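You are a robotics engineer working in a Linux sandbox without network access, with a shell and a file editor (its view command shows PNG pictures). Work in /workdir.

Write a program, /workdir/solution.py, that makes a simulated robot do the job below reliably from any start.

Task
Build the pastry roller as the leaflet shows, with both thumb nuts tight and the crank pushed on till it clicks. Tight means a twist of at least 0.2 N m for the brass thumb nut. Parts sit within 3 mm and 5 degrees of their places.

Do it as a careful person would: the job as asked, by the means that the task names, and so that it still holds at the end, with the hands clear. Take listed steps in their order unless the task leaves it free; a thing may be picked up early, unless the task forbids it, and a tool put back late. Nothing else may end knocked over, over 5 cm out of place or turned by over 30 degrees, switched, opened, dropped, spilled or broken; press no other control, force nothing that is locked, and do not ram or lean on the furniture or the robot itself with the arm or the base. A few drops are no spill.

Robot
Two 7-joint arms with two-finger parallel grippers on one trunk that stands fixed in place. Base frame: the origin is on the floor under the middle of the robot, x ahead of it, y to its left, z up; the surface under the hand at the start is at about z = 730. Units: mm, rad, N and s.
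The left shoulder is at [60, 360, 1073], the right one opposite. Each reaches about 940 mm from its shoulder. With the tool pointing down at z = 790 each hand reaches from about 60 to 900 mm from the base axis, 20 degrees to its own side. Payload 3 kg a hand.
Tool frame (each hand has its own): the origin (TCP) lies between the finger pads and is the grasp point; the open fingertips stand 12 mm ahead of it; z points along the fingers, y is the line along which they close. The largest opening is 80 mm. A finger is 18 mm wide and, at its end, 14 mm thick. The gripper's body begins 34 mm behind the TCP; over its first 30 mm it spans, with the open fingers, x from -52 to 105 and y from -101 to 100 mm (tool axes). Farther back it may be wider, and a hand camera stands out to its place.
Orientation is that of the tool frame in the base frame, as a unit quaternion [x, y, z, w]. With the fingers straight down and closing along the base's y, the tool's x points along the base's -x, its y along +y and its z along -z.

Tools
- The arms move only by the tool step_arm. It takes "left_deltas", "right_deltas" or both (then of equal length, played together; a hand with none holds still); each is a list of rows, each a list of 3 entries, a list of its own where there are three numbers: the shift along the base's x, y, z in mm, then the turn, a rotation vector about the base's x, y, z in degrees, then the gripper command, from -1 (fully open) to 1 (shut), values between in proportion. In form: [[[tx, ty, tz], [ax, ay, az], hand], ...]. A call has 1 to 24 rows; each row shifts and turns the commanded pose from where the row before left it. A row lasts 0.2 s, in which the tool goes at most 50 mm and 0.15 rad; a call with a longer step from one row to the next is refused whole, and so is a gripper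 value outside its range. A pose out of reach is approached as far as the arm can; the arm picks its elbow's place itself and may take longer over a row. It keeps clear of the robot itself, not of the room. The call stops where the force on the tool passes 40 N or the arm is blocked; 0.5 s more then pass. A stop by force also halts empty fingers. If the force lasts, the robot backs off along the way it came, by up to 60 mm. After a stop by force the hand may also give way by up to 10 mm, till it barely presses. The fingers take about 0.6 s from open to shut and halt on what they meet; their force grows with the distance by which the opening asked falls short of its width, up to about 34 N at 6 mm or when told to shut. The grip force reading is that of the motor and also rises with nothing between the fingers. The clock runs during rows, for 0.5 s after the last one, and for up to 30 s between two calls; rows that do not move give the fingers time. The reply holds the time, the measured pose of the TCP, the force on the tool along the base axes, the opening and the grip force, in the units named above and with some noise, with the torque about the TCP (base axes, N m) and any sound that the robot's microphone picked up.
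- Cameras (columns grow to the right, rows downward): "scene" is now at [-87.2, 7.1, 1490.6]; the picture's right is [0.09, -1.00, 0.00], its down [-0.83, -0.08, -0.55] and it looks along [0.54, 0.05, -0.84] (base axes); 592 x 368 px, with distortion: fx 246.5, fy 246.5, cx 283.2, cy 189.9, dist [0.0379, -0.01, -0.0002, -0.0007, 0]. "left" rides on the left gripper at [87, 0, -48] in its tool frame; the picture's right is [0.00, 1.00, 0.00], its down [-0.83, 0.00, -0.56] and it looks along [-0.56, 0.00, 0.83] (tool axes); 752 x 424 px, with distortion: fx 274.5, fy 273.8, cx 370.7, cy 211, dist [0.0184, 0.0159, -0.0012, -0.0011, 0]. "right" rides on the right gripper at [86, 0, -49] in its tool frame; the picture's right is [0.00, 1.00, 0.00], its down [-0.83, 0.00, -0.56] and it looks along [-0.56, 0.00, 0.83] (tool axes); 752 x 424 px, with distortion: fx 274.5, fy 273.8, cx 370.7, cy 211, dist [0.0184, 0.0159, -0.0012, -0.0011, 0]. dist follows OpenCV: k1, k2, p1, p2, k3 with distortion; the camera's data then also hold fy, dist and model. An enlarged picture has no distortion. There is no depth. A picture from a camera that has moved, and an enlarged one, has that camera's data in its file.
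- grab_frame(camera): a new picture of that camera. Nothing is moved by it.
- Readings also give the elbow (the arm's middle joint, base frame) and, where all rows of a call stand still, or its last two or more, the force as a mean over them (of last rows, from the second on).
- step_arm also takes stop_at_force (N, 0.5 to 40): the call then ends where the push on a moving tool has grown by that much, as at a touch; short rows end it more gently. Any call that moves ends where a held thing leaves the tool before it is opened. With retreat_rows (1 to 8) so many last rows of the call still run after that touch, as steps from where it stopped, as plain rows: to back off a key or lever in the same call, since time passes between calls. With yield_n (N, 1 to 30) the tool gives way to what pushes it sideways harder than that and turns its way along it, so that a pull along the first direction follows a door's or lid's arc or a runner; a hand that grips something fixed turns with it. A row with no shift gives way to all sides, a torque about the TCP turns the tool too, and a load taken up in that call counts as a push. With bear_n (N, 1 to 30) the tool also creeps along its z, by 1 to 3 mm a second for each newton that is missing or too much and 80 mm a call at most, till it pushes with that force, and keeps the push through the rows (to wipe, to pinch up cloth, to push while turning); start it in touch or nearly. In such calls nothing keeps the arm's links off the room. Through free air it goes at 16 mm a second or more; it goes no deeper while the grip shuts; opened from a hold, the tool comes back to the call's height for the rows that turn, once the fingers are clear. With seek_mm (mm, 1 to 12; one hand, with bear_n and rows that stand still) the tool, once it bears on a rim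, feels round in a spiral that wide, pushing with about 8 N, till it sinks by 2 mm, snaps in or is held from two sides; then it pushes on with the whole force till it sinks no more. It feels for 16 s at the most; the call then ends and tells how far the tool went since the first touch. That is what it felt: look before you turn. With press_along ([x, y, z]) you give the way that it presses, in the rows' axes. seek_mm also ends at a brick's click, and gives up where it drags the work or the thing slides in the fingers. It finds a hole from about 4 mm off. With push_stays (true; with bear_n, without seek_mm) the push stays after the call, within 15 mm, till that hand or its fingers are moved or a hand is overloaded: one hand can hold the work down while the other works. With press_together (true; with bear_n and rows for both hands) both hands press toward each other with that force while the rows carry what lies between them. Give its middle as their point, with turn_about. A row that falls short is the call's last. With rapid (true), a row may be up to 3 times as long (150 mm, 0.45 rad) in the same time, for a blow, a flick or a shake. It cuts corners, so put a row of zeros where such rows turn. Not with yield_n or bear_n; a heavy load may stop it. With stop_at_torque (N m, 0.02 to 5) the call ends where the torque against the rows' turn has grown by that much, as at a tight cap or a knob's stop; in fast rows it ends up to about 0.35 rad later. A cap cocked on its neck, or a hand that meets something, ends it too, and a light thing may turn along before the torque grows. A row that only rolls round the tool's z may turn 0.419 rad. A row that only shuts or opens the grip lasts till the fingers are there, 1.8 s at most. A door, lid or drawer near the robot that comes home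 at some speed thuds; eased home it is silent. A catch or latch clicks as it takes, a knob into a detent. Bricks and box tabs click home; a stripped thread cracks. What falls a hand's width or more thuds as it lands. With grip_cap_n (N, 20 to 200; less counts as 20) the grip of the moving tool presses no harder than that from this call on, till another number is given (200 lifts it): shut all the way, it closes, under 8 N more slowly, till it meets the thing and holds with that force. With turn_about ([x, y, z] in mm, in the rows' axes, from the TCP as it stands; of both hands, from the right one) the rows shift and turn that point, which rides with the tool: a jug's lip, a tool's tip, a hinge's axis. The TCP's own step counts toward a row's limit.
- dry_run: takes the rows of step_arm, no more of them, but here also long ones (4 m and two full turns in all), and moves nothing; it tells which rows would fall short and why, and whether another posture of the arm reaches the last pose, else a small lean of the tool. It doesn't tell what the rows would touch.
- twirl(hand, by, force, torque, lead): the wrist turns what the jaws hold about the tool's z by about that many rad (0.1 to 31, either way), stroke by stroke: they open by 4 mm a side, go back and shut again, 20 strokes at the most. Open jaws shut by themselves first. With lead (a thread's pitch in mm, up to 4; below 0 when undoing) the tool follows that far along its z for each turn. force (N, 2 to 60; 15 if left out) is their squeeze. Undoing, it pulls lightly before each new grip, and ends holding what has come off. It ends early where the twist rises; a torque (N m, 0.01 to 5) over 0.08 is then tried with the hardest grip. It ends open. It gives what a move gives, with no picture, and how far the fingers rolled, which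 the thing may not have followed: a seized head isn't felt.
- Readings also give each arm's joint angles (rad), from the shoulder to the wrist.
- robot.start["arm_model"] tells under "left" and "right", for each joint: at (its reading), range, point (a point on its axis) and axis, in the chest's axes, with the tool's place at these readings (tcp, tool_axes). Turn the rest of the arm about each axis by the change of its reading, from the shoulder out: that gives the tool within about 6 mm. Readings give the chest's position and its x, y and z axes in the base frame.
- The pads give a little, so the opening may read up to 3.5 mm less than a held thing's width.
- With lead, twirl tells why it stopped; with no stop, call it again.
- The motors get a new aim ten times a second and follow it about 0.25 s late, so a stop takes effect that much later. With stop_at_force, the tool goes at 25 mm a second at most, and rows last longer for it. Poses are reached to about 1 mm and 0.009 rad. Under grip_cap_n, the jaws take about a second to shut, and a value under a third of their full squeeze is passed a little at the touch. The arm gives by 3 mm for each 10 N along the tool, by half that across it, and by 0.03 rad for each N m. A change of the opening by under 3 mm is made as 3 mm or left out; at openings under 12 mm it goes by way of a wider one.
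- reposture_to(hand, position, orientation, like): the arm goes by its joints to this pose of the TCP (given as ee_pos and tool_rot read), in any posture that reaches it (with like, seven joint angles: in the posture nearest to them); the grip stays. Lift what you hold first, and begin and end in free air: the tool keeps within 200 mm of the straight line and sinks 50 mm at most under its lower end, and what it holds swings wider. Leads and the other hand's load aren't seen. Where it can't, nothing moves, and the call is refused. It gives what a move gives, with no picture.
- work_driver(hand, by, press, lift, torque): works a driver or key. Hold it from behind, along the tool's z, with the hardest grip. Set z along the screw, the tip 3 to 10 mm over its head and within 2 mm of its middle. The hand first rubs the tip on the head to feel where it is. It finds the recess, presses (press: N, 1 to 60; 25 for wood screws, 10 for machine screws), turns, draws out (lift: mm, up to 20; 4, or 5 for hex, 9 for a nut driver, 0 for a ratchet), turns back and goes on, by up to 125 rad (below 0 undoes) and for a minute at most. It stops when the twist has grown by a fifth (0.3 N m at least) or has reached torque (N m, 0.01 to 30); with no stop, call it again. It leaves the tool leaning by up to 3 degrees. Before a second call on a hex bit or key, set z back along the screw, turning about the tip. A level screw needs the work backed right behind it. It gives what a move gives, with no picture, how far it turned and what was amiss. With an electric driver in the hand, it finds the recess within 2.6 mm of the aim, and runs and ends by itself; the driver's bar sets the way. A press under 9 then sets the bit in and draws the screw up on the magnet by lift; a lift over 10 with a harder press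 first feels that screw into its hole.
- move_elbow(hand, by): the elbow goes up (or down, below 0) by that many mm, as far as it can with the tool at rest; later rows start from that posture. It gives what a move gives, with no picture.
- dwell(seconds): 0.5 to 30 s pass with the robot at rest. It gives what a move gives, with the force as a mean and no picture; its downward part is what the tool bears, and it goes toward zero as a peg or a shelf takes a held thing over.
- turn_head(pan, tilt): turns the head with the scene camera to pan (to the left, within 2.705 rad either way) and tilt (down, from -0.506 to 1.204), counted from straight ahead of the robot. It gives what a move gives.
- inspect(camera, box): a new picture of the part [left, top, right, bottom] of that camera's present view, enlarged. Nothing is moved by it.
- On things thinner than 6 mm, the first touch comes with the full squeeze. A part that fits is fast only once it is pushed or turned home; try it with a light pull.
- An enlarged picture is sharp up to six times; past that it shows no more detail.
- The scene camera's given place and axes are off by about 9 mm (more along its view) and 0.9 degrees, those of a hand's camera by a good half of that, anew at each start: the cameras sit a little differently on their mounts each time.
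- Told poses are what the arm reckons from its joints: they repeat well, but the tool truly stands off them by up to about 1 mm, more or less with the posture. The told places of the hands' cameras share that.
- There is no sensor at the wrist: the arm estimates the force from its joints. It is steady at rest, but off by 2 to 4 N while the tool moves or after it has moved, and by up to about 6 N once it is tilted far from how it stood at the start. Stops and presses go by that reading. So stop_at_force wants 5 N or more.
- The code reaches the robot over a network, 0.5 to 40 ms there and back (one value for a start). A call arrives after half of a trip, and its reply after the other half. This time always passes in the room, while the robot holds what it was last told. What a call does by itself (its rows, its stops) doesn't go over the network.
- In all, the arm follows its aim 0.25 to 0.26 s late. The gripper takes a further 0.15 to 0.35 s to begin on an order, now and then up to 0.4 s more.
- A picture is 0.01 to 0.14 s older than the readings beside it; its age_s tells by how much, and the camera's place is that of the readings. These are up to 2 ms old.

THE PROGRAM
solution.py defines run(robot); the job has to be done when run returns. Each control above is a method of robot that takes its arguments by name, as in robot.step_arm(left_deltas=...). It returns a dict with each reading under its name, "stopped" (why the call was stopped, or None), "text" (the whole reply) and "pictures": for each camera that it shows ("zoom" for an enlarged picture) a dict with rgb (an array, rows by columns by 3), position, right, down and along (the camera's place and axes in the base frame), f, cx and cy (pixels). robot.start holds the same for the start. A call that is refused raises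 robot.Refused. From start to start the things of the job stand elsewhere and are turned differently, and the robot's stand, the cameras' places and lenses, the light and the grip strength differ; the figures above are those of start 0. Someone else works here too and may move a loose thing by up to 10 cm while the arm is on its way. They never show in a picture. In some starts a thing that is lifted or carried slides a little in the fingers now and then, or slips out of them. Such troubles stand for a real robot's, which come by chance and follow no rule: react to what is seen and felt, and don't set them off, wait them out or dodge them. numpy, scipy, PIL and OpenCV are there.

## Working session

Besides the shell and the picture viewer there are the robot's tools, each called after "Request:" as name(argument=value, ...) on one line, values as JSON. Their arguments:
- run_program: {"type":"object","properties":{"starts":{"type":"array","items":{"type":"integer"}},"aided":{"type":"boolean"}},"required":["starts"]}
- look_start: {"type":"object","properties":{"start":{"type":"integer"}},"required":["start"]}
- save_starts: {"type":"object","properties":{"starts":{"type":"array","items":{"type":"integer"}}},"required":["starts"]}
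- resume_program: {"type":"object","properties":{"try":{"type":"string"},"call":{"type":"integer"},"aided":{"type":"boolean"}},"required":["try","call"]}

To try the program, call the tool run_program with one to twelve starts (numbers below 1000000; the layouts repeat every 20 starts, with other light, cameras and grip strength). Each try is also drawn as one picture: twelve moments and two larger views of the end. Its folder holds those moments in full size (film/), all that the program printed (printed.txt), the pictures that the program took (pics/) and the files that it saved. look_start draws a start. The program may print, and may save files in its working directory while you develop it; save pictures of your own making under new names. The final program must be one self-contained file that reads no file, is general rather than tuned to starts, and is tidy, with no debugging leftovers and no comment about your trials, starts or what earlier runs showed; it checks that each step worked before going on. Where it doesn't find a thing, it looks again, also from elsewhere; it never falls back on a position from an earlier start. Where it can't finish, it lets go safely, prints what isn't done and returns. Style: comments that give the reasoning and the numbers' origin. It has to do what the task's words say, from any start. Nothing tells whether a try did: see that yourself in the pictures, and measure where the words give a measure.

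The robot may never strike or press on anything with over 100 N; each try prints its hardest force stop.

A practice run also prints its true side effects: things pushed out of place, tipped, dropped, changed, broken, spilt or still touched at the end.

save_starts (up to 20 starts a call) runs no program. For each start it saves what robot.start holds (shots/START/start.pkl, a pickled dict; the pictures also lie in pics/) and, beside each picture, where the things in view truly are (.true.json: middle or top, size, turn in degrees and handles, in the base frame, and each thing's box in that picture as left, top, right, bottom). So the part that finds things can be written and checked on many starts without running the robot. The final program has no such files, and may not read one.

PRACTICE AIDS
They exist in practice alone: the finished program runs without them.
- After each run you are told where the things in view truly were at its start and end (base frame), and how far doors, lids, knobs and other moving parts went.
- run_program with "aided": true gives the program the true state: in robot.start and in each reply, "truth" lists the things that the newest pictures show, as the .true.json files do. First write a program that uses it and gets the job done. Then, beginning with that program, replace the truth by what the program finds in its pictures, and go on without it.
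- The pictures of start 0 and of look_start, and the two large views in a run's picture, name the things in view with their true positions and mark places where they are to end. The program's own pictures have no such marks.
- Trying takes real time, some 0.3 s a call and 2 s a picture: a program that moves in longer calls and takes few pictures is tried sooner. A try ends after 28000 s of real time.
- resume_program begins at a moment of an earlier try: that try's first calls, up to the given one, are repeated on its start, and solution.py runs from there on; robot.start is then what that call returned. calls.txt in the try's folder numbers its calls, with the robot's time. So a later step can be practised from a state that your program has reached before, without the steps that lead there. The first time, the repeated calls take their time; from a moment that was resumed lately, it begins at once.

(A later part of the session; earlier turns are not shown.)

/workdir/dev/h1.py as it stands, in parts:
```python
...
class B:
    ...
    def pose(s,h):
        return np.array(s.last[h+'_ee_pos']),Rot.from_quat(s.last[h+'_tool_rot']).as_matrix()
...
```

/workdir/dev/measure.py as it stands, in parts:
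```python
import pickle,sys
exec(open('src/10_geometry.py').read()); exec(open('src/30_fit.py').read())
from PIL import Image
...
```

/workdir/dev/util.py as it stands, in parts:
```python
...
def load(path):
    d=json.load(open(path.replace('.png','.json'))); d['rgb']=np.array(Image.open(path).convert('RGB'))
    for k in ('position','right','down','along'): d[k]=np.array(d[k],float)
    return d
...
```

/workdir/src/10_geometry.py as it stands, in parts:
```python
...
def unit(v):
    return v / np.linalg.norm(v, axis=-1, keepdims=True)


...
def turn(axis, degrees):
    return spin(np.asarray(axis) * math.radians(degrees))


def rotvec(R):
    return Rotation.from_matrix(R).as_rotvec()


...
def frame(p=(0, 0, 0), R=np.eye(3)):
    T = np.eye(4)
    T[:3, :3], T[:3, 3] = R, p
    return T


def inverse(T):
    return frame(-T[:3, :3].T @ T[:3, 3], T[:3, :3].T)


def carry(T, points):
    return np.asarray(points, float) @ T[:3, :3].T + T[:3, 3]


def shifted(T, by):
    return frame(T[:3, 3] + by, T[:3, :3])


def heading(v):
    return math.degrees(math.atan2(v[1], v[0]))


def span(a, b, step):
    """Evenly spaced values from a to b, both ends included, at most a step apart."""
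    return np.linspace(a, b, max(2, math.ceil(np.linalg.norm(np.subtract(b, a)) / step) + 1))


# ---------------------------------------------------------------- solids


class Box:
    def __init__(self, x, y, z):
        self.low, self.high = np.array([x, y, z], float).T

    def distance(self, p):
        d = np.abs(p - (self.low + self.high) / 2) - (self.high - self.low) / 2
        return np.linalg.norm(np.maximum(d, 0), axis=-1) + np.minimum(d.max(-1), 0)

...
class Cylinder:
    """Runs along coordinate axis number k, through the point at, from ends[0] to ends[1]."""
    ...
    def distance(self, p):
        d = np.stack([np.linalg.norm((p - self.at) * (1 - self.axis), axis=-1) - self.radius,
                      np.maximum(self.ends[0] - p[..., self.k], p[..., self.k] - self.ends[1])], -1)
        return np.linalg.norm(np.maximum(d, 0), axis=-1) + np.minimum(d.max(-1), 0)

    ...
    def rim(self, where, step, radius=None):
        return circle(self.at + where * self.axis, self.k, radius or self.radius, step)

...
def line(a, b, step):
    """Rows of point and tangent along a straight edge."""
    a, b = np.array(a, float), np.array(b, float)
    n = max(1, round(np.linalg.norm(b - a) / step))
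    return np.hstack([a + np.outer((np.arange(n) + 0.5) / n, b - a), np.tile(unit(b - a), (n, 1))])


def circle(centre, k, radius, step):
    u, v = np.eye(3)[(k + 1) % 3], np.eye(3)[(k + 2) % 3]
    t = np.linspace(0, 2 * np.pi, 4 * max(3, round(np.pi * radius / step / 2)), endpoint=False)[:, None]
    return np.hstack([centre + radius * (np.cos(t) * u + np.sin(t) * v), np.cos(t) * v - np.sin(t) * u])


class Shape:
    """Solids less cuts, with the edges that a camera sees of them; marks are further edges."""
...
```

View /tmp/m.png

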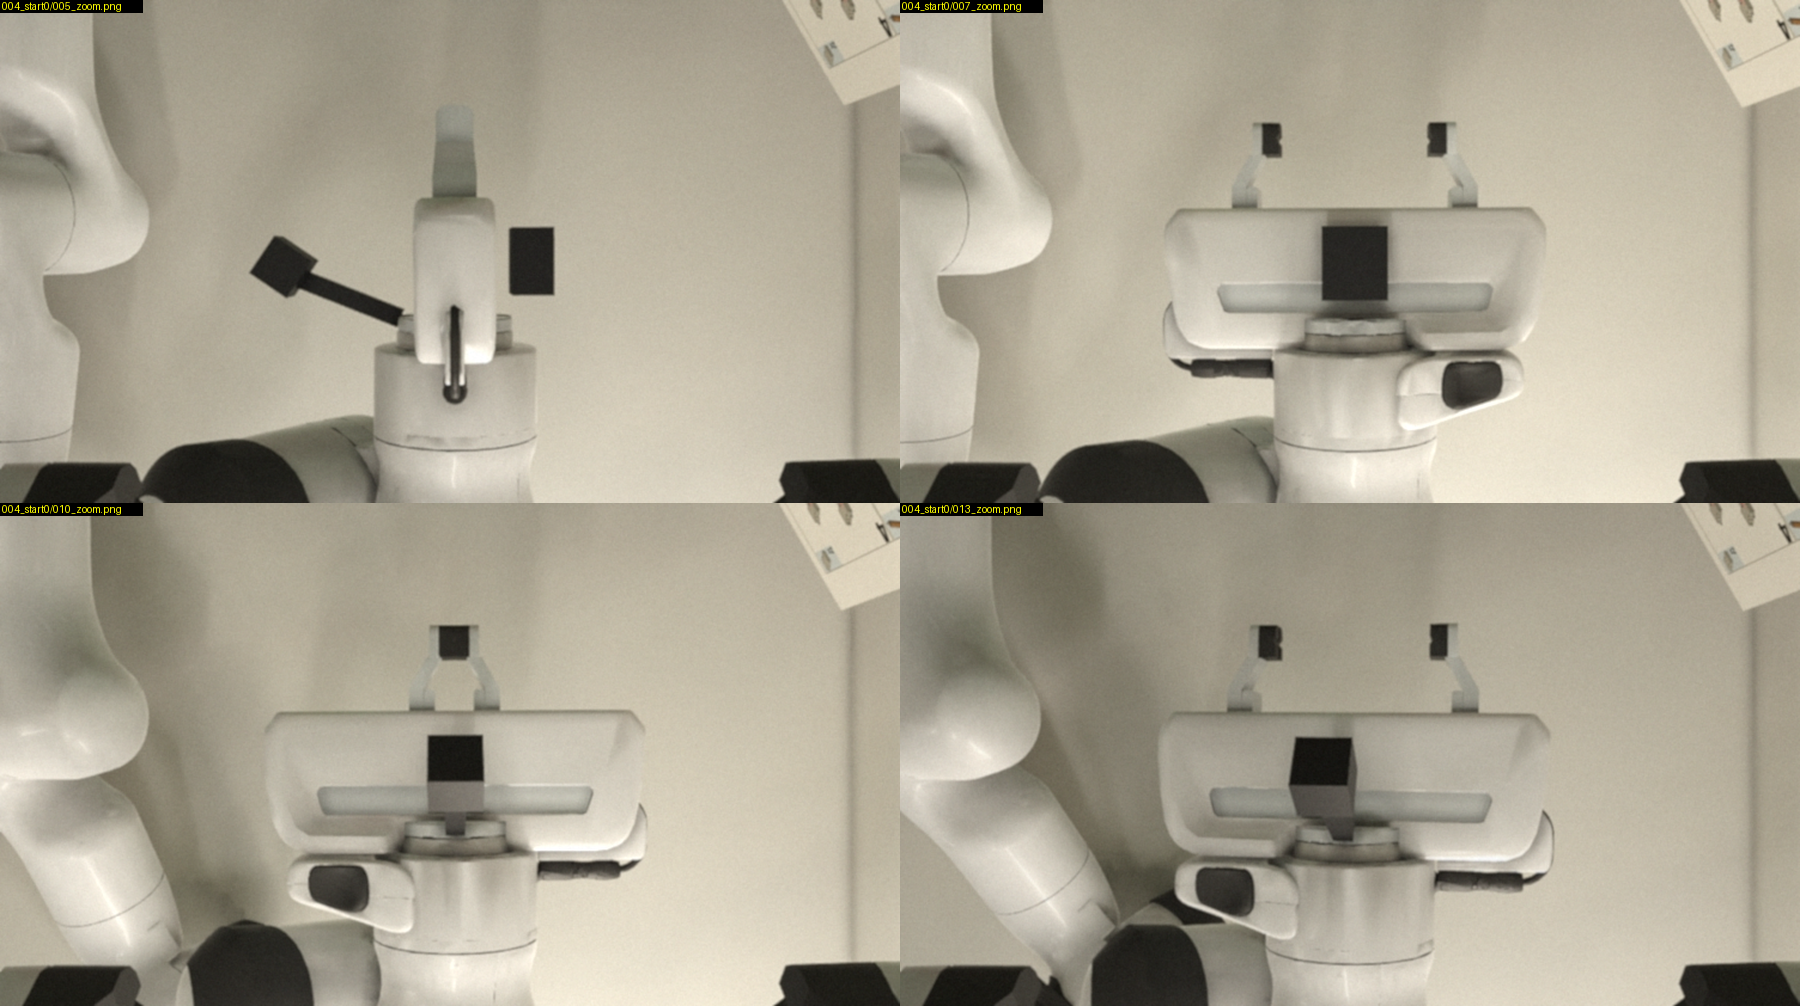

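```bash
cd /workdir; python - <<'E'
s=open('src/10_geometry.py').read()
s=s.replace('''def inverse(T):
    return frame(-T[:3, :3].T @ T[:3, 3], T[:3, :3].T)


def carry(T, points):
    return np.asarray(points, float) @ T[:3, :3].T + T[:3, 3]


def shifted(T, by):
    return frame(T[:3, 3] + by, T[:3, :3])
''','''def inverse(T):
    return np.linalg.inv(T)


def carry(T, points):
    """Points moved by a pose; a stack of poses gives a stack of results."""
    shift = T[:3, 3] if T.ndim == 2 else T[:, None, :3, 3]
    return np.asarray(points, float) @ np.swapaxes(T[..., :3, :3], -1, -2) + shift


def shifted(T, by):
    """A pose moved without turning; stacks of poses or of shifts give a stack."""
    by = np.asarray(by, float)
    out = T + np.zeros(by.shape[:-1] + (4, 4))
    out[..., :3, 3] += by
    return out


def lean_of(tools):
    """Degrees by which tools point away from straight down."""
    return np.degrees(np.arccos(np.clip(-tools[..., 2, 2], -1, 1)))


def downward(yaw, lean=0.0):
    """A tool that points down; a lean above 0 raises the side with the camera."""
    return turn(Z, yaw) @ turn(Y, lean) @ np.diag([-1.0, 1.0, -1.0])
''')
open('src/10_geometry.py','w').write(s)
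E
cat > src/50_arm.py <<'E'

# ---------------------------------------------------------------- the arms' kinematics


class Arm:
    """Postures of one arm, worked out from the model that the robot tells.

    Of the many postures for a tool pose only one is used: joint 3 at zero, which keeps the elbow
    upright over the line to the hand and so away from the wall and the other arm.
    """

    FREE = [0, 1, 3, 4, 5, 6]
    # Balls around the links, housings included: shoulder, upper arm, elbow, forearm, wrist, last link, hand.
    RADII = np.array([115, 80, 105, 80, 85, 115, 70, 105.0])

    def __init__(self, model, chest):
        self.at = np.array(model["at"])
        self.low, self.high = np.array(model["range"]).T
        self.points = carry(chest, model["point"])
        self.axes = unit(np.array(model["axis"]) @ chest[:3, :3].T)
        self.tool = chest @ frame(model["tcp"], Rotation.from_matrix(np.transpose(model["tool_axes"])).as_matrix())
        self.shoulder = self.points[0]

    def forward(self, q):
        """For a stack of postures: the tool's poses, and a point and the direction of each joint's axis."""
        T, points, axes = np.tile(np.eye(4), (len(q), 1, 1)), [], []
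        for point, axis, change in zip(self.points, self.axes, (q - self.at).T[..., None, None]):
            points.append(T[:, :3, :3] @ point + T[:, :3, 3])
            axes.append(T[:, :3, :3] @ axis)
            K = np.zeros((4, 4))
            K[:3] = np.column_stack([np.cross(np.eye(3), axis), np.cross(point, axis)])
            T = T @ (np.eye(4) + np.sin(change) * K + (1 - np.cos(change)) * (K @ K))
        return T @ self.tool, np.stack(points, 1), np.stack(axes, 1)

    def solve(self, tools):
        """The posture for each tool pose, and how far in rad it stays from the joints' ends (below 0: none)."""
        out = tools[:, :3, 3] - 207 * tools[:, :3, 2] - self.shoulder
        q = np.tile([0, 0.2, 0, 2.1, 0, 0.84, 0], (len(tools), 1))
        q[:, 0] = np.arctan2(out[:, 1], out[:, 0]) * np.sign(self.axes[0, 2])
        now, _, axes = self.forward(q)
        x = tools[:, :3, 0]
        q[:, 6] = np.arctan2((np.cross(now[:, :3, 0], x) * axes[:, 6]).sum(1), (now[:, :3, 0] * x).sum(1))
        for _ in range(25):
            now, points, axes = self.forward(q)
            # Lengths count in units of 300 mm, about a link, so that they weigh like the angles.
            miss = np.hstack([(tools - now)[:, :3, 3] / 300, rotvec(tools[:, :3, :3] @ now[:, :3, :3].transpose(0, 2, 1))])
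            if np.abs(miss).max() < 1e-4:
                break
            J = np.concatenate([np.cross(axes, now[:, None, :3, 3] - points) / 300, axes], 2)[:, self.FREE]
            step = np.linalg.solve(J @ J.transpose(0, 2, 1) + 1e-4 * np.eye(6), J @ miss[..., None])[..., 0]
            q[:, self.FREE] += step / np.maximum(1, np.abs(step).max(1, keepdims=True) / 0.35)
        q[:, 6] = (q[:, 6] - self.low[6]) % (2 * np.pi) + self.low[6]
        return q, np.where(np.abs(miss).max(1) < 2e-3, np.minimum(q - self.low, self.high - q).min(1), -1.0)

    def balls(self, q):
        tools, points, _ = self.forward(q)
        shoulder, elbow, wrist, last = (points[:, k] for k in (0, 3, 5, 6))
        tip, along = tools[:, :3, 3], tools[:, :3, 2]
        return np.stack([shoulder, (shoulder + elbow) / 2, elbow, (2 * elbow + wrist) / 3, (elbow + 2 * wrist) / 3,
                         wrist, tip - 190 * along, tip - 70 * along], 1)
E
cat > dev/t_arm.py <<'E'
import pickle,time
exec(open('src/10_geometry.py').read()); exec(open('src/50_arm.py').read())
np.set_printoptions(precision=2,suppress=True,linewidth=220)
st=pickle.load(open('shots/0/start.pkl','rb'))
chest=frame(st['chest position'],np.transpose(st['chest axes']))
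A={h:Arm(st['arm_model'][h],chest) for h in('left','right')}
if __name__=='__main__':
  for h in A:
    T,P,ax=A[h].forward(np.array([st[h+'_joint angles']])); print(T[0,:3,3],st[h+'_ee_pos'],P[0]-T[0,:3,3])
  a=A['right']
  for lean in (0,15,30,-15,-30):
    Ts=np.array([frame((60+r,-360,755),downward(0,lean)) for r in (150,200,240,260,280,300,340,400,600,780,820,860)])
    t=time.time(); q,m=a.solve(Ts); print(lean,time.time()-t); 
    for T,qq,mm,b in zip(Ts,q,m,a.balls(q)): print('  ',T[0,3]-60,qq,round(mm,2),'wrist r,z',b[5,0]-60,b[5,2])
E
python dev/t_arm.py
```

```text
[ 543.43  140.64 1004.52] [543.6, 141.2, 1004.6] [[-483.35  219.25   68.68]
 [-483.35  219.25   68.68]
 [-474.98  216.32  384.58]
 [-399.92  182.23  382.26]
 [ -80.01   36.48  207.02]
 [ -80.01   36.48  207.02]
 [   0.02   -0.01  100.  ]]
[ 530.86 -225.13 1044.44] [531.0, -224.3, 1044.6] [[-470.93 -134.98   28.76]
 [-470.93 -134.98   28.76]
 [-514.58 -143.06  341.65]
 [-436.04 -120.7   353.17]
 [ -84.68  -23.22  207.11]
 [ -84.68  -23.22  207.11]
 [   0.03    0.01  100.  ]]
0 0.015804052352905273
   150.0 [ 0.    0.42  0.    3.3   0.   -0.58  0.  ] -0.27 wrist r,z 62.01200083731305 962.0339434417485
   200.0 [ 0.    0.3   0.    3.21  0.   -0.37  0.  ] -0.17 wrist r,z 112.01198871315592 962.0339434412712
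   240.0 [ 0.    0.28  0.    3.11  0.   -0.25  0.  ] -0.07 wrist r,z 152.01198216442208 962.0339434409822
   260.0 [ 0.    0.28  0.    3.06  0.   -0.19  0.  ] -0.02 wrist r,z 172.01197913227338 962.0339434408388
   280.0 [ 0.    0.28  0.    3.01  0.   -0.15  0.  ] 0.03 wrist r,z 192.01197582685654 962.0339434406734
   300.0 [ 0.    0.29  0.    2.95  0.   -0.1  -0.  ] 0.08 wrist r,z 212.01197156890737 962.0339434404447
   340.0 [ 0.    0.32  0.    2.84  0.   -0.02 -0.  ] 0.19 wrist r,z 252.011949264696 962.0339434380282
   400.0 [ 0.    0.38  0.    2.67 -0.    0.1   0.  ] 0.37 wrist r,z 312.01199077627086 962.0339434413571
   600.0 [ 0.    0.68  0.    1.98 -0.    0.47  0.  ] 1.04 wrist r,z 512.0119756474321 962.0339434406643
   780.0 [ 0.    1.23  0.    0.92  0.    0.99 -0.  ] 0.5 wrist r,z 692.0119730671607 962.0339434405275
   820.0 [ 0.    1.49  0.    0.42  0.    1.23 -0.  ] -1.0 wrist r,z 710.9365103621494 964.8351176880894
   860.0 [ 0.    1.5   0.    0.4   0.    1.24 -0.  ] -1.0 wrist r,z 711.4920296839866 970.0100826477156
15 0.017942428588867188
   150.0 [ 0.    0.17  0.    3.22 -0.    0.01  0.  ] -0.19 wrist r,z 118.59446683541228 977.7523974316591
   200.0 [ 0.    0.18  0.    3.09  0.    0.13 -0.  ] -0.06 wrist r,z 168.5943989796574 977.7524156096854
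   240.0 [ 0.    0.21  0.    2.99  0.    0.21 -0.  ] 0.05 wrist r,z 208.59441770081344 977.7524105951105
   260.0 [ 0.    0.23  0.    2.93  0.    0.25 -0.  ] 0.11 wrist r,z 228.59441999589114 977.7524099802831
   280.0 [0.   0.25 0.   2.87 0.   0.29 0.  ] 0.17 wrist r,z 248.594421097377 977.7524096852042
   300.0 [0.   0.27 0.   2.81 0.   0.32 0.  ] 0.22 wrist r,z 268.5944216262983 977.7524095435097
   340.0 [0.   0.32 0.   2.69 0.   0.39 0.  ] 0.34 wrist r,z 308.5944219019882 977.7524094696544
   400.0 [0.   0.4  0.   2.51 0.   0.5  0.  ] 0.53 wrist r,z 368.59442159180844 977.7524095527493
   600.0 [ 0.    0.77  0.    1.76  0.    0.88 -0.  ] 0.96 wrist r,z 568.5944198963582 977.7524100069471
   780.0 [ 0.    1.48  0.    0.4   0.    1.52 -0.  ] -1.0 wrist r,z 713.0674946841573 981.819977691782
   820.0 [ 0.    1.48  0.    0.38  0.    1.54 -0.  ] -1.0 wrist r,z 713.3880734235216 986.5528992825737
   860.0 [ 0.    1.48  0.    0.36  0.    1.54 -0.  ] -1.0 wrist r,z 713.8001472258518 992.3748036704399
30 0.01537013053894043
   150.0 [ 0.    0.18  0.    3.07  0.    0.41 -0.  ] -0.04 wrist r,z 177.31709847598972 978.2906717944328
   200.0 [ 0.    0.22  0.    2.93  0.    0.51 -0.  ] 0.1 wrist r,z 227.31710283918778 978.2906692756977
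   240.0 [ 0.    0.26  0.    2.82  0.    0.58 -0.  ] 0.22 wrist r,z 267.317104089748 978.2906685537807
   260.0 [ 0.    0.29  0.    2.76  0.    0.62 -0.  ] 0.28 wrist r,z 287.31710441763425 978.2906683644999
   280.0 [ 0.    0.31  0.    2.7   0.    0.65 -0.  ] 0.34 wrist r,z 307.31710463128843 978.2906682411625
   300.0 [ 0.    0.34  0.    2.64  0.    0.69 -0.  ] 0.4 wrist r,z 327.31710476561113 978.2906681636211
   340.0 [ 0.    0.4   0.    2.51  0.    0.76 -0.  ] 0.53 wrist r,z 367.31710488183944 978.2906680965251
   400.0 [ 0.    0.49  0.    2.31  0.    0.86 -0.  ] 0.73 wrist r,z 427.31710485253177 978.2906681134435
   600.0 [ 0.    0.92  0.    1.45  0.    1.29 -0.  ] 0.8 wrist r,z 627.3171044659914 978.2906683365844
   780.0 [ 0.    1.49  0.    0.36  0.    1.81 -0.  ] -1.0 wrist r,z 713.4291197805996 990.213748057231
   820.0 [ 0.    1.49  0.    0.35  0.    1.8  -0.  ] -1.0 wrist r,z 714.0466757747356 997.0425423338241
   860.0 [ 0.    1.48  0.    0.35  0.    1.79 -0.  ] -1.0 wrist r,z 714.7986257015237 1004.4582351072379
-15 0.015047311782836914
   150.0 [ 0.    0.93  0.    3.26  0.   -1.31  0.  ] -0.73 wrist r,z 11.4258183039492 932.2064701052916
   200.0 [ 0.    0.66  0.    3.22  0.   -1.    0.  ] -0.43 wrist r,z 61.42578929806086 932.2064623321512
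   240.0 [ 0.    0.54  0.    3.16  0.   -0.81  0.  ] -0.24 wrist r,z 101.4257786946821 932.2064594905275
   260.0 [ 0.    0.5   0.    3.12  0.   -0.74  0.  ] -0.16 wrist r,z 121.42577510005708 932.2064585271808
   280.0 [ 0.    0.47  0.    3.08  0.   -0.67  0.  ] -0.09 wrist r,z 141.42577217307803 932.206457742755
   300.0 [ 0.    0.45  0.    3.03  0.   -0.6   0.  ] -0.03 wrist r,z 161.4257697115154 932.2064570830537
   340.0 [ 0.    0.44  0.    2.93  0.   -0.49  0.  ] 0.09 wrist r,z 201.42576565511968 932.2064559959223
   400.0 [ 0.    0.45  0.    2.78  0.   -0.35 -0.  ] 0.23 wrist r,z 261.4257603876209 932.2064545841799
   600.0 [ 0.    0.67  0.    2.15 -0.    0.06  0.  ] 0.64 wrist r,z 461.4257920514897 932.2064630700404
   780.0 [ 0.    1.07  0.    1.31 -0.    0.5   0.  ] 0.66 wrist r,z 641.425767216686 932.2064564144305
   820.0 [ 0.    1.24  0.    0.98 -0.    0.66  0.  ] 0.49 wrist r,z 681.4257661778047 932.2064561360052
   860.0 [ 0.    1.52  0.    0.45 -0.    0.91  0.  ] -1.0 wrist r,z 705.8614786115419 934.8700679690243
-30 0.007701873779296875
   150.0 [ 0.    1.37  0.    3.12  0.   -1.87  0.  ] -1.29 wrist r,z -29.716713633190466 890.3027196276182
   200.0 [ 0.    1.09  0.    3.12  0.   -1.6   0.  ] -1.02 wrist r,z 20.283204641386305 890.3026657794949
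   240.0 [ 0.    0.91  0.    3.1   0.   -1.39  0.  ] -0.82 wrist r,z 60.28318465519294 890.3026542377036
   260.0 [ 0.    0.84  0.    3.08  0.   -1.3   0.  ] -0.72 wrist r,z 80.28317884921717 890.3026508853044
   280.0 [ 0.    0.78  0.    3.05  0.   -1.21  0.  ] -0.64 wrist r,z 100.2831745287333 890.3026483906324
   300.0 [ 0.    0.74  0.    3.02  0.   -1.14  0.  ] -0.56 wrist r,z 120.28317120838051 890.3026464734314
   340.0 [ 0.    0.67  0.    2.94  0.   -0.99  0.  ] -0.42 wrist r,z 160.28316645914924 890.3026437311644
   400.0 [ 0.    0.62  0.    2.81  0.   -0.81 -0.  ] -0.24 wrist r,z 220.28316191772672 890.3026411088615
   600.0 [ 0.    0.73  0.    2.24  0.   -0.35 -0.  ] 0.23 wrist r,z 420.2831520586984 890.3026354159252
   780.0 [ 0.    1.05  0.    1.49 -0.    0.08  0.  ] 0.65 wrist r,z 600.2831815020734 890.30265241707
   820.0 [ 0.    1.17  0.    1.25 -0.    0.21  0.  ] 0.56 wrist r,z 640.2831703068521 890.3026459528796
   860.0 [ 0.    1.35  0.    0.88 -0.    0.39  0.  ] 0.37 wrist r,z 680.283165911502 890.3026434149449
```

```bash
cd /workdir; python - <<'E'
s=open('src/50_arm.py').read()
s=s.replace('''    Of the many postures for a tool pose only one is used: joint 3 at zero, which keeps the elbow
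    upright over the line to the hand and so away from the wall and the other arm.
''','''    Of the many postures for a tool pose only one is used: that with joints 3 and 5 nearest to zero,
    which keeps the elbow upright and so away from the wall and the other arm.
''').replace('''    FREE = [0, 1, 3, 4, 5, 6]
''','''    STIFF = np.diag([0, 0, 1.0, 0, 1.0, 0, 0])
''')
s=s.replace('''        for _ in range(25):''','''        for _ in range(30):''')
s=s.replace('''            if np.abs(miss).max() < 1e-4:
                break
            J = np.concatenate([np.cross(axes, now[:, None, :3, 3] - points) / 300, axes], 2)[:, self.FREE]
            step = np.linalg.solve(J @ J.transpose(0, 2, 1) + 1e-4 * np.eye(6), J @ miss[..., None])[..., 0]
            q[:, self.FREE] += step / np.maximum(1, np.abs(step).max(1, keepdims=True) / 0.35)
''','''            J = np.concatenate([np.cross(axes, now[:, None, :3, 3] - points) / 300, axes], 2)
            step = np.linalg.solve(J @ J.transpose(0, 2, 1) + 1e-4 * (self.STIFF + np.eye(7)),
                                   J @ miss[..., None] - 1e-4 * (q @ self.STIFF)[..., None])[..., 0]
            q += step / np.maximum(1, np.abs(step).max(1, keepdims=True) / 0.35)
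            if np.abs(step).max() < 1e-3:
                break
''')
open('src/50_arm.py','w').write(s)
E
cat > /tmp/t.py <<'E'
exec(open('dev/t_arm.py').read().split("if __name__")[0])
a=A['right']
for side in (0,15,30,50):
  for z in (755,950):
    Ts=np.array([frame((60+r,-360,z),turn(X,side)@downward(0,0)) for r in (260,300,340,400,500,600,740,780)])
    t=time.time(); q,m=a.solve(Ts); print(side,z,time.time()-t); 
    for T,qq,mm,b in zip(Ts,q,m,a.balls(q)): print('  ',T[0,3]-60,qq,round(mm,2),'elbow',b[2], np.abs(a.forward(qq[None])[0][0]-T).max().round(2))
E
python /tmp/t.py
```

```text
0 755 0.004978179931640625
   260.0 [ 0.    0.28 -0.    3.06 -0.   -0.19  0.  ] -0.02 elbow [ 225.38 -360.09 1354.78] 0.0
   300.0 [ 0.    0.29 -0.    2.95 -0.   -0.1   0.  ] 0.08 elbow [ 229.21 -360.1  1352.5 ] 0.0
   340.0 [ 0.    0.32 -0.    2.84 -0.   -0.02  0.  ] 0.19 elbow [ 237.02 -360.1  1347.61] 0.0
   400.0 [ 0.    0.38 -0.    2.67 -0.    0.1   0.  ] 0.37 elbow [ 253.22 -360.11 1336.44] 0.0
   500.0 [ 0.    0.51 -0.    2.35 -0.    0.28  0.  ] 0.69 elbow [ 286.6  -360.11 1308.32] 0.0
   600.0 [ 0.    0.68 -0.    1.98 -0.    0.47  0.  ] 1.04 elbow [ 323.42 -360.11 1266.16] 0.0
   740.0 [ 0.    1.04 -0.    1.28  0.    0.82 -0.  ] 0.69 elbow [ 374.12 -360.11 1162.34] 0.0
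   780.0 [ 0.    1.23 -0.    0.92  0.    0.99 -0.  ] 0.5 elbow [ 385.2  -360.11 1102.53] 0.0
0 950 0.00436711311340332
   260.0 [ 0.   -0.8   0.    3.1  -0.    0.84  0.  ] -0.07 elbow [-108.36 -360.19 1353.09] 0.0
   300.0 [ 0.   -0.6   0.    2.99 -0.    0.75  0.  ] 0.05 elbow [ -51.16 -360.17 1380.32] 0.0
   340.0 [ 0.   -0.44  0.    2.87 -0.    0.71  0.  ] 0.16 elbow [  -1.26 -360.16 1394.01] 0.0
   400.0 [ 0.   -0.25  0.    2.69 -0.    0.69  0.  ] 0.34 elbow [  63.19 -360.15 1399.77] 0.0
   500.0 [ 0.    0.03  0.    2.37 -0.    0.74  0.  ] 0.66 elbow [ 153.02 -360.14 1386.24] 0.0
   600.0 [ 0.    0.3  -0.    2.01 -0.    0.84  0.  ] 1.03 elbow [ 230.76 -360.13 1351.55] 0.0
   740.0 [ 0.    0.73 -0.    1.31 -0.    1.11  0.  ] 1.0 elbow [ 331.52 -360.12 1254.59] 0.0
   780.0 [ 0.    0.92 -0.    0.97  0.    1.25 -0.  ] 0.81 elbow [ 361.43 -360.11 1198.73] 0.0
15 755 0.01519632339477539
   260.0 [-0.06  0.25  0.17  2.86  1.56  0.22 -1.45] 0.17 elbow [ 218.28 -355.5  1358.79] 0.11
   300.0 [-0.94  0.4   0.66  2.94 -0.15 -0.04 -0.16] 0.1 elbow [ 209.68 -478.58 1338.15] 0.05
   340.0 [-0.87  0.43  0.65  2.83 -0.04  0.03 -0.21] 0.21 elbow [ 221.6  -472.71 1333.67] 0.04
   400.0 [-0.7   0.46  0.57  2.65  0.11  0.14 -0.28] 0.38 elbow [ 243.66 -457.16 1325.16] 0.02
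   500.0 [-0.44  0.56  0.38  2.33  0.21  0.32 -0.31] 0.7 elbow [ 282.75 -432.04 1300.88] 0.01
   600.0 [-0.3   0.71  0.26  1.97  0.19  0.51 -0.26] 1.01 elbow [ 321.62 -417.91 1259.85] 0.0
   740.0 [-0.17  1.06  0.17  1.26  0.15  0.86 -0.18] 0.66 elbow [ 373.46 -399.28 1155.8 ] 0.0
   780.0 [-0.13  1.25  0.15  0.89  0.14  1.03 -0.15] 0.47 elbow [ 384.49 -390.   1093.91] 0.0
15 950 0.00911092758178711
   260.0 [-0.01 -0.77 -0.17  3.09  0.19  0.86 -0.25] -0.05 elbow [-102.35 -373.18 1356.32] 0.0
   300.0 [ 0.04 -0.59 -0.18  2.98  0.23  0.79 -0.27] 0.06 elbow [ -46.31 -379.38 1381.43] 0.0
   340.0 [ 0.06 -0.43 -0.17  2.86  0.28  0.75 -0.3 ] 0.18 elbow [   3.38 -377.57 1394.38] 0.0
   400.0 [ 0.04 -0.23 -0.11  2.68  0.35  0.75 -0.34] 0.36 elbow [  68.04 -369.05 1399.57] 0.0
   500.0 [-0.09  0.05  0.02  2.35  0.37  0.79 -0.33] 0.68 elbow [ 157.17 -366.55 1384.91] 0.0
   600.0 [-0.17  0.31  0.11  1.99  0.3   0.88 -0.25] 1.05 elbow [ 233.27 -379.64 1349.3 ] 0.0
   740.0 [-0.16  0.74  0.14  1.3   0.19  1.13 -0.13] 0.98 elbow [ 332.44 -391.29 1250.48] 0.0
   780.0 [-0.13  0.94  0.13  0.95  0.16  1.27 -0.1 ] 0.79 elbow [ 362.15 -389.17 1193.52] 0.0
30 755 0.017101526260375977
   260.0 [-0.4   0.26  0.27  2.86  1.35  0.46 -1.48] 0.18 elbow [ 213.92 -400.72 1358.33] 0.06
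   300.0 [-0.55  0.31  0.42  2.78  1.21  0.42 -1.33] 0.26 elbow [ 221.6  -420.17 1350.54] 0.05
   340.0 [-1.28  0.62  0.89  2.78 -0.01  0.17 -0.43] 0.26 elbow [ 186.1  -559.37 1299.11] 0.04
   400.0 [-1.12  0.65  0.83  2.61  0.11  0.26 -0.46] 0.43 elbow [ 217.66 -544.06 1292.16] 0.03
   500.0 [-0.78  0.67  0.63  2.29  0.32  0.43 -0.54] 0.75 elbow [ 271.96 -500.01 1278.46] 0.01
   600.0 [-0.54  0.8   0.46  1.92  0.34  0.61 -0.48] 0.93 elbow [ 316.97 -470.98 1241.42] 0.01
   740.0 [-0.31  1.13  0.32  1.19  0.28  0.95 -0.34] 0.59 elbow [ 371.73 -434.13 1136.14] 0.0
   780.0 [-0.23  1.35  0.29  0.76  0.26  1.14 -0.28] 0.38 elbow [ 382.1  -412.99 1064.96] 0.0
30 950 0.010294675827026367
   260.0 [-0.03 -0.69 -0.3   3.05  0.4   0.94 -0.52] -0.01 elbow [ -81.27 -379.43 1367.06] 0.01
   300.0 [ 0.02 -0.52 -0.29  2.93  0.48  0.89 -0.56] 0.11 elbow [ -27.8  -385.6  1386.75] 0.01
   340.0 [ 0.02 -0.37 -0.23  2.81  0.57  0.88 -0.6 ] 0.23 elbow [  21.2  -380.14 1396.87] 0.01
   400.0 [-0.05 -0.18 -0.12  2.63  0.65  0.9  -0.63] 0.41 elbow [  84.36 -371.36 1398.68] 0.01
   500.0 [-0.2   0.09  0.06  2.31  0.65  0.94 -0.59] 0.73 elbow [ 169.1  -377.4  1380.52] 0.01
   600.0 [-0.32  0.35  0.21  1.95  0.55  0.99 -0.46] 1.08 elbow [ 240.42 -401.56 1342.21] 0.0
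   740.0 [-0.3   0.79  0.27  1.26  0.36  1.18 -0.25] 0.93 elbow [ 334.97 -422.36 1237.93] 0.0
   780.0 [-0.25  1.    0.27  0.91  0.31  1.32 -0.19] 0.73 elbow [ 364.18 -416.62 1177.6 ] 0.0
50 755 0.018590688705444336
   260.0 [-0.94  0.42  0.5   2.78  1.01  0.7  -1.45] 0.25 elbow [ 206.59 -493.4  1332.79] 0.04
   300.0 [-1.02  0.49  0.61  2.7   0.92  0.66 -1.33] 0.33 elbow [ 208.62 -512.46 1320.87] 0.04
   340.0 [-1.3   0.68  0.85  2.64  0.55  0.52 -1.02] 0.39 elbow [ 184.1  -576.85 1283.6 ] 0.56
   400.0 [-1.33  0.86  0.9   2.5   0.24  0.51 -0.72] 0.53 elbow [ 187.64 -609.23 1241.39] 0.04
   500.0 [-1.02  0.87  0.76  2.19  0.41  0.65 -0.74] 0.85 elbow [ 255.09 -568.44 1231.85] 0.01
   600.0 [-0.75  0.96  0.61  1.81  0.47  0.82 -0.68] 0.77 elbow [ 309.5  -528.25 1200.09] 0.01
   740.0 [-0.45  1.3   0.47  1.02  0.43  1.15 -0.48] 0.43 elbow [ 368.5  -466.01 1088.43] 0.01
   780.0 [-0.25  1.76  0.61  0.12  0.21  1.51 -0.3 ] -1.0 elbow [ 360.44 -389.42  948.73] 20.91
50 950 0.010322093963623047
   260.0 [-0.26 -0.46 -0.24  2.94  0.71  1.2  -0.91] 0.1 elbow [ -10.45 -362.44 1392.11] 0.01
   300.0 [-0.24 -0.32 -0.19  2.83  0.79  1.19 -0.93] 0.21 elbow [  33.18 -369.47 1398.56] 0.01
   340.0 [-0.25 -0.21 -0.12  2.72  0.85  1.19 -0.93] 0.32 elbow [  72.28 -373.87 1399.27] 0.01
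   400.0 [-0.29 -0.05 -0.03  2.54  0.9   1.19 -0.91] 0.49 elbow [ 123.24 -381.52 1392.88] 0.01
   500.0 [-0.39  0.19  0.13  2.24  0.89  1.19 -0.81] 0.8 elbow [ 194.19 -403.33 1367.76] 0.01
   600.0 [-0.5   0.45  0.32  1.89  0.79  1.18 -0.65] 1.15 elbow [ 254.81 -438.15 1323.38] 0.01
   740.0 [-0.47  0.91  0.44  1.19  0.54  1.29 -0.37] 0.81 elbow [ 339.75 -462.06 1207.24] 0.01
   780.0 [-0.38  1.14  0.43  0.79  0.48  1.43 -0.27] 0.59 elbow [ 368.39 -445.73 1137.87] 0.01
```

```bash
cd /workdir; cat > src/20_things.py <<'E'

# ---------------------------------------------------------------- the hand and the parts
# All sizes are in mm, measured on the things themselves unless the robot's data give them.

TABLE, BOARD_TOP = 730.0, 738.0


def hand_solids(opening):
    """The gripper in its tool frame, with the fingers this far apart."""
    fingers = [Box((-half, half), sorted(side * (opening / 2 + np.array(y))), z) for side in (-1, 1)
               for half, y, z in ((9, (0, 14.5), (-6, 12)), (10, (6, 21), (-15, -6)), (11, (9, 26), (-35, -15)))]
    return fingers + [Box((-19, 19), (-101, 101), (-55, -35)),      # the body's narrow front
                      Box((-32, 32), (-104, 104), (-130, -55)),     # its back, with the cable
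                      Box((-53, -19), (-16, 16), (-88, -50)),       # a box on the side without the camera
                      Box((32, 76), (-5, 5), (-102, -72)),          # the camera's boom
                      Box((72, 109), (-12.5, 12.5), (-89, -54))]    # the camera


class Grasp:
    """The tool's pose in a part's frame, the part's width there, and how little the grasp is liked."""

    def __init__(self, pose, width, cost):
        self.pose, self.width, self.cost = pose, width, cost


def pinches(closing, width, centres, cost, first=-Z, turns=range(0, 360, 10)):
    """Grasps that close along one line, coming from all round it, with the camera on either side."""
    grasps = []
    for centre, degrees, side in itertools.product(np.array(centres, float), turns, (1, -1)):
        y, z = side * closing, turn(closing, degrees) @ first
        grasps.append(Grasp(frame(centre, np.column_stack([np.cross(y, z), y, z])), width, cost))
    return grasps


class Kind:
    """A sort of thing.

    rests: the ways it can lie, as (its axis that then points up, its origin's height, the yaw
    after which it looks the same), the way it stands in the roller first.
    twins: the turns that leave it unchanged.
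    """

    def __init__(self, name, colour, shape, rests, twins=(np.eye(3),), grasps=(), count=1):
        self.name, self.colour, self.shape, self.count = name, colour, shape, count
        self.twins = np.array([frame(R=R) for R in twins])
        self.rests = [(frame(height * Z, Rotation.align_vectors([Z], [up])[0].as_matrix()), period)
                      for up, height, period in rests]
        self.grasps = [g for g in grasps if self.fits_in_hand(g)]

    def fits_in_hand(self, grasp):
        """The open hand must clear the part, and take it by the side that it comes from."""
        skin = carry(inverse(grasp.pose), self.shape.skin)
        return (grasp.pose[:3, 3] @ grasp.pose[:3, 2] < 3 + 0.4 * self.shape.radius * (self.shape.radius > 60)
                and min(s.distance(skin).min() for s in hand_solids(grasp.width + 8)) > 0.5)


def block(name, colour, height, notches):
    """An 18 x 58 bearing block with two holes for the rods; notches lists the faces (1: top) that have one."""
    h = height / 2
    cuts = [Cylinder(2, (0, y, 0), 4.7, (-h, h)) for y in (-20, 20)]
    cuts += [Cylinder(0, (0, 0, face * h), 6.5, (-9, 9)) for face in notches]
    marks = [line((-9, y, face * h), (9, y, face * h), 1) for face in notches for y in (-6.5, 6.5)]
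    twins = [np.eye(3), turn(Z, 180)]
    rests = [(Z, h, 180), (X, 9, 360), (Y, 29, 360), (-Z, h, 180)]
    if len(notches) == 2:
        twins += [turn(X, 180), turn(Y, 180)]
        rests = [(Z, h, 180), (X, 9, 180), (Y, 29, 180)]
    # A grasp point 4 mm inside gives 16 mm of pad; on a lying block 1 mm must do, to keep off the table.
    levels = (4 - h, h - 4)
    grasps = (pinches(X, 18, [(0, 0, z) for z in levels], 0)
              + pinches(X, 18, [(0, y, z) for y in (-16, 16) for z in levels] + [(0, -25, 0), (0, 25, 0)], 2)
              + pinches(Y, 58, [(0, 0, z) for z in levels], 1)
              + pinches(Y, 58, [(x, 0, z) for x in (-8, 8) for z in (0, *levels)], 2)
              + pinches(Z, height, [(x, y, 0) for x in (-8, 8) for y in (-14, 14)], 3, X))
    return Kind(name, colour, Shape([Box((-9, 9), (-29, 29), (-h, h))], cuts, marks, 1.0), rests, twins, grasps, 2)


def roller(name, colour, shaft):
    """A roller along y; the steel one has a longer shaft toward -y, which takes the crank."""
    solids = [Cylinder(1, (0, 0, 0), 20, (-59, 59)), Cylinder(1, (0, 0, 0), 6, (60, 82.5)),
              Cylinder(1, (0, 0, 0), 6, (-87 if shaft else -82.5, -60))]
    solids += [Cylinder(1, (0, 0, 0), 5, (-103.5, -87))] * shaft
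    grasps = pinches(X, 40, [(0, 0, 2)], 0, turns=range(-30, 31, 10))
    return Kind(name, colour, Shape(solids, step=1.5), [(Z, 20, 360 if shaft else 180)],
                [np.eye(3)] + [turn(Z, 180)] * (not shaft), grasps)


def top_plate():
    holes = [Cylinder(2, (x, y, 0), 4.7, (0, 5.5)) for x in (-20, 20) for y in (-70, 70)]
    shape = Shape([Box((-29, 29), (-81, 81), (0, 5.5)), Box((-6.5, 6.5), (-25.5, 25.5), (5.5, 24))], holes, step=1.5)
    leans = range(-40, 41, 10)
    grasps = pinches(X, 13, [(0, 0, 20), (0, 0, 23)], 0, turns=leans)
    return Kind("top plate", "red", shape, [(Z, 0, 180)], [np.eye(3), turn(Z, 180)], grasps)


def thumb_nut():
    body, collar = Cylinder(2, (0, 0, 0), 12.9, (-4, 10)), Cylinder(2, (0, 0, 0), 7, (-10, -4))
    shape = Shape([body, collar], marks=[body.rim(10, 1, 4.5), collar.rim(-10, 1, 4.5)], step=1.0)
    twins = [turn(Z, a) for a in range(0, 360, 15)]
    middle = pinches(Y, 25.5, [(0, 0, 6), (0, 0, 0)], 0)
    aside = pinches(Y, 25.5, [(x, 0, z) for x in (-5, 5) for z in (0, 6)], 1)
    grasps = [Grasp(frame(R=R) @ g.pose, g.width, g.cost) for g in middle for R in twins[:12]]
    grasps += [Grasp(frame(R=R) @ g.pose, g.width, g.cost) for g in aside for R in twins[:12:2]]
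    return Kind("thumb nut", "gold", shape, [(Z, 10, 1), (X, 12.9, 360), (-Z, 10, 1)], twins, grasps, 2)


def crank():
    """Its origin is the mouth of the bore, which opens toward +y."""
    hub = Cylinder(1, (0, 0, 0), 11, (-25, 0))
    solids = [hub, Box((8, 58.5), (-25, -18), (-6.7, 6.7)), Cylinder(1, (53.5, 0, 0), 11, (-62.6, -29))]
    shape = Shape(solids, marks=[hub.rim(0, 1, 7.5), circle((53.5, -66, 0), 1, 8, 1)], step=1.0)
    grasps = []
    for up in (1, -1):
        grasps += pinches(X, 22, [(0, -7.5, 5.5 * up)], 0, -up * Z, [up * a for a in (10, 15, 20)])
        grasps += pinches(Y, 7, [(27, -21.5, 5.5 * up)], 1, -up * Z, range(-20, 21, 10))
        grasps += pinches(X, 22, [(53.5, -42, 6 * up)], 2, -up * Z, range(-40, 41, 10))
    return Kind("crank", "black", shape, [(Z, 11, 360), (-Z, 11, 360)], grasps=grasps)


# Heights over the base's underside. The long rods, near left and far right, are the threaded ones.
BASE_TOP, SHORT_ROD, LONG_ROD = 16.0, 123.0, 137.0


def base():
    """Its white label lies on the side -x."""
    rods = [Cylinder(2, (x, y, 0), 3.9, (BASE_TOP, (LONG_ROD if x * y < 0 else SHORT_ROD) - 2.3))
            for x in (-20, 20) for y in (-70, 70)]
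    marks = [rod.rim(rod.ends[1] + 2.3, 0.7, 2.7) for rod in rods]
    marks += [line((-42.6, -50, BASE_TOP), (-42.6, 50, BASE_TOP), 2)]
    marks += [line((-42.6, y, BASE_TOP), (-56, y, BASE_TOP), 2) for y in (-50, 50)]
    # The plate's edges are rounded, so its outline is that of a slightly lower box.
    return Kind("base", "red", Shape([Box((-58, 58), (-94.3, 94.3), (3, 14.5)), *rods], marks=marks), [(Z, 0, 360)])


SEAT = block("bronze seat block", "gold", 28, [1])
SPACER = block("white spacer block", "white", 41.5, [1, -1])
COVER = block("black cover block", "black", 26, [-1])
WOOD, STEEL = roller("wooden roller", "gold", False), roller("steel roller", "grey", True)
PLATE, NUT, CRANK, BASE = top_plate(), thumb_nut(), crank(), base()
PARTS = [WOOD, STEEL, PLATE, CRANK, SEAT, SPACER, COVER, NUT]

# The board's origin is the middle of its top, the leaflet's the middle of its front foot.
BOARD = Shape([Box((-170, 170), (-400, 400), (TABLE - BOARD_TOP, 0))], step=8.0)
LEAFLET_SIZE = 193.0, 420.0, 265.0
E
cat > /tmp/t.py <<'E'
import time; t=time.time()
exec(open('src/10_geometry.py').read()); exec(open('src/20_things.py').read())
print(time.time()-t)
for k in PARTS+[BASE]: print(k.name,len(k.grasps),len(k.shape.skin),len(k.shape.sharp),[r[0][:3,:3].round(2).tolist() for r in k.rests][1:])
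E
python /tmp/t.py
```

```text
2.2692408561706543
wooden roller 14 744 264 []
steel roller 13 816 304 []
top plate 32 1154 984 []
crank 64 292 623 [[[-1.0, -0.0, -0.0], [0.0, 1.0, -0.0], [0.0, 0.0, -1.0]]]
bronze seat block 832 290 606 [[[0.0, -0.0, -1.0], [0.0, 1.0, -0.0], [1.0, 0.0, 0.0]], [[1.0, 0.0, 0.0], [0.0, 0.0, -1.0], [0.0, 1.0, 0.0]], [[-1.0, -0.0, -0.0], [0.0, 1.0, -0.0], [0.0, 0.0, -1.0]]]
white spacer block 816 386 740 [[[0.0, -0.0, -1.0], [0.0, 1.0, -0.0], [1.0, 0.0, 0.0]], [[1.0, 0.0, 0.0], [0.0, 0.0, -1.0], [0.0, 1.0, 0.0]]]
black cover block 832 290 598 [[[0.0, -0.0, -1.0], [0.0, 1.0, -0.0], [1.0, 0.0, 0.0]], [[1.0, 0.0, 0.0], [0.0, 0.0, -1.0], [0.0, 1.0, 0.0]], [[-1.0, -0.0, -0.0], [0.0, 1.0, -0.0], [0.0, 0.0, -1.0]]]
thumb nut 2592 100 304 [[[0.0, -0.0, -1.0], [0.0, 1.0, -0.0], [1.0, 0.0, 0.0]], [[-1.0, -0.0, -0.0], [0.0, 1.0, -0.0], [0.0, 0.0, -1.0]]]
base 0 3326 888 []
```

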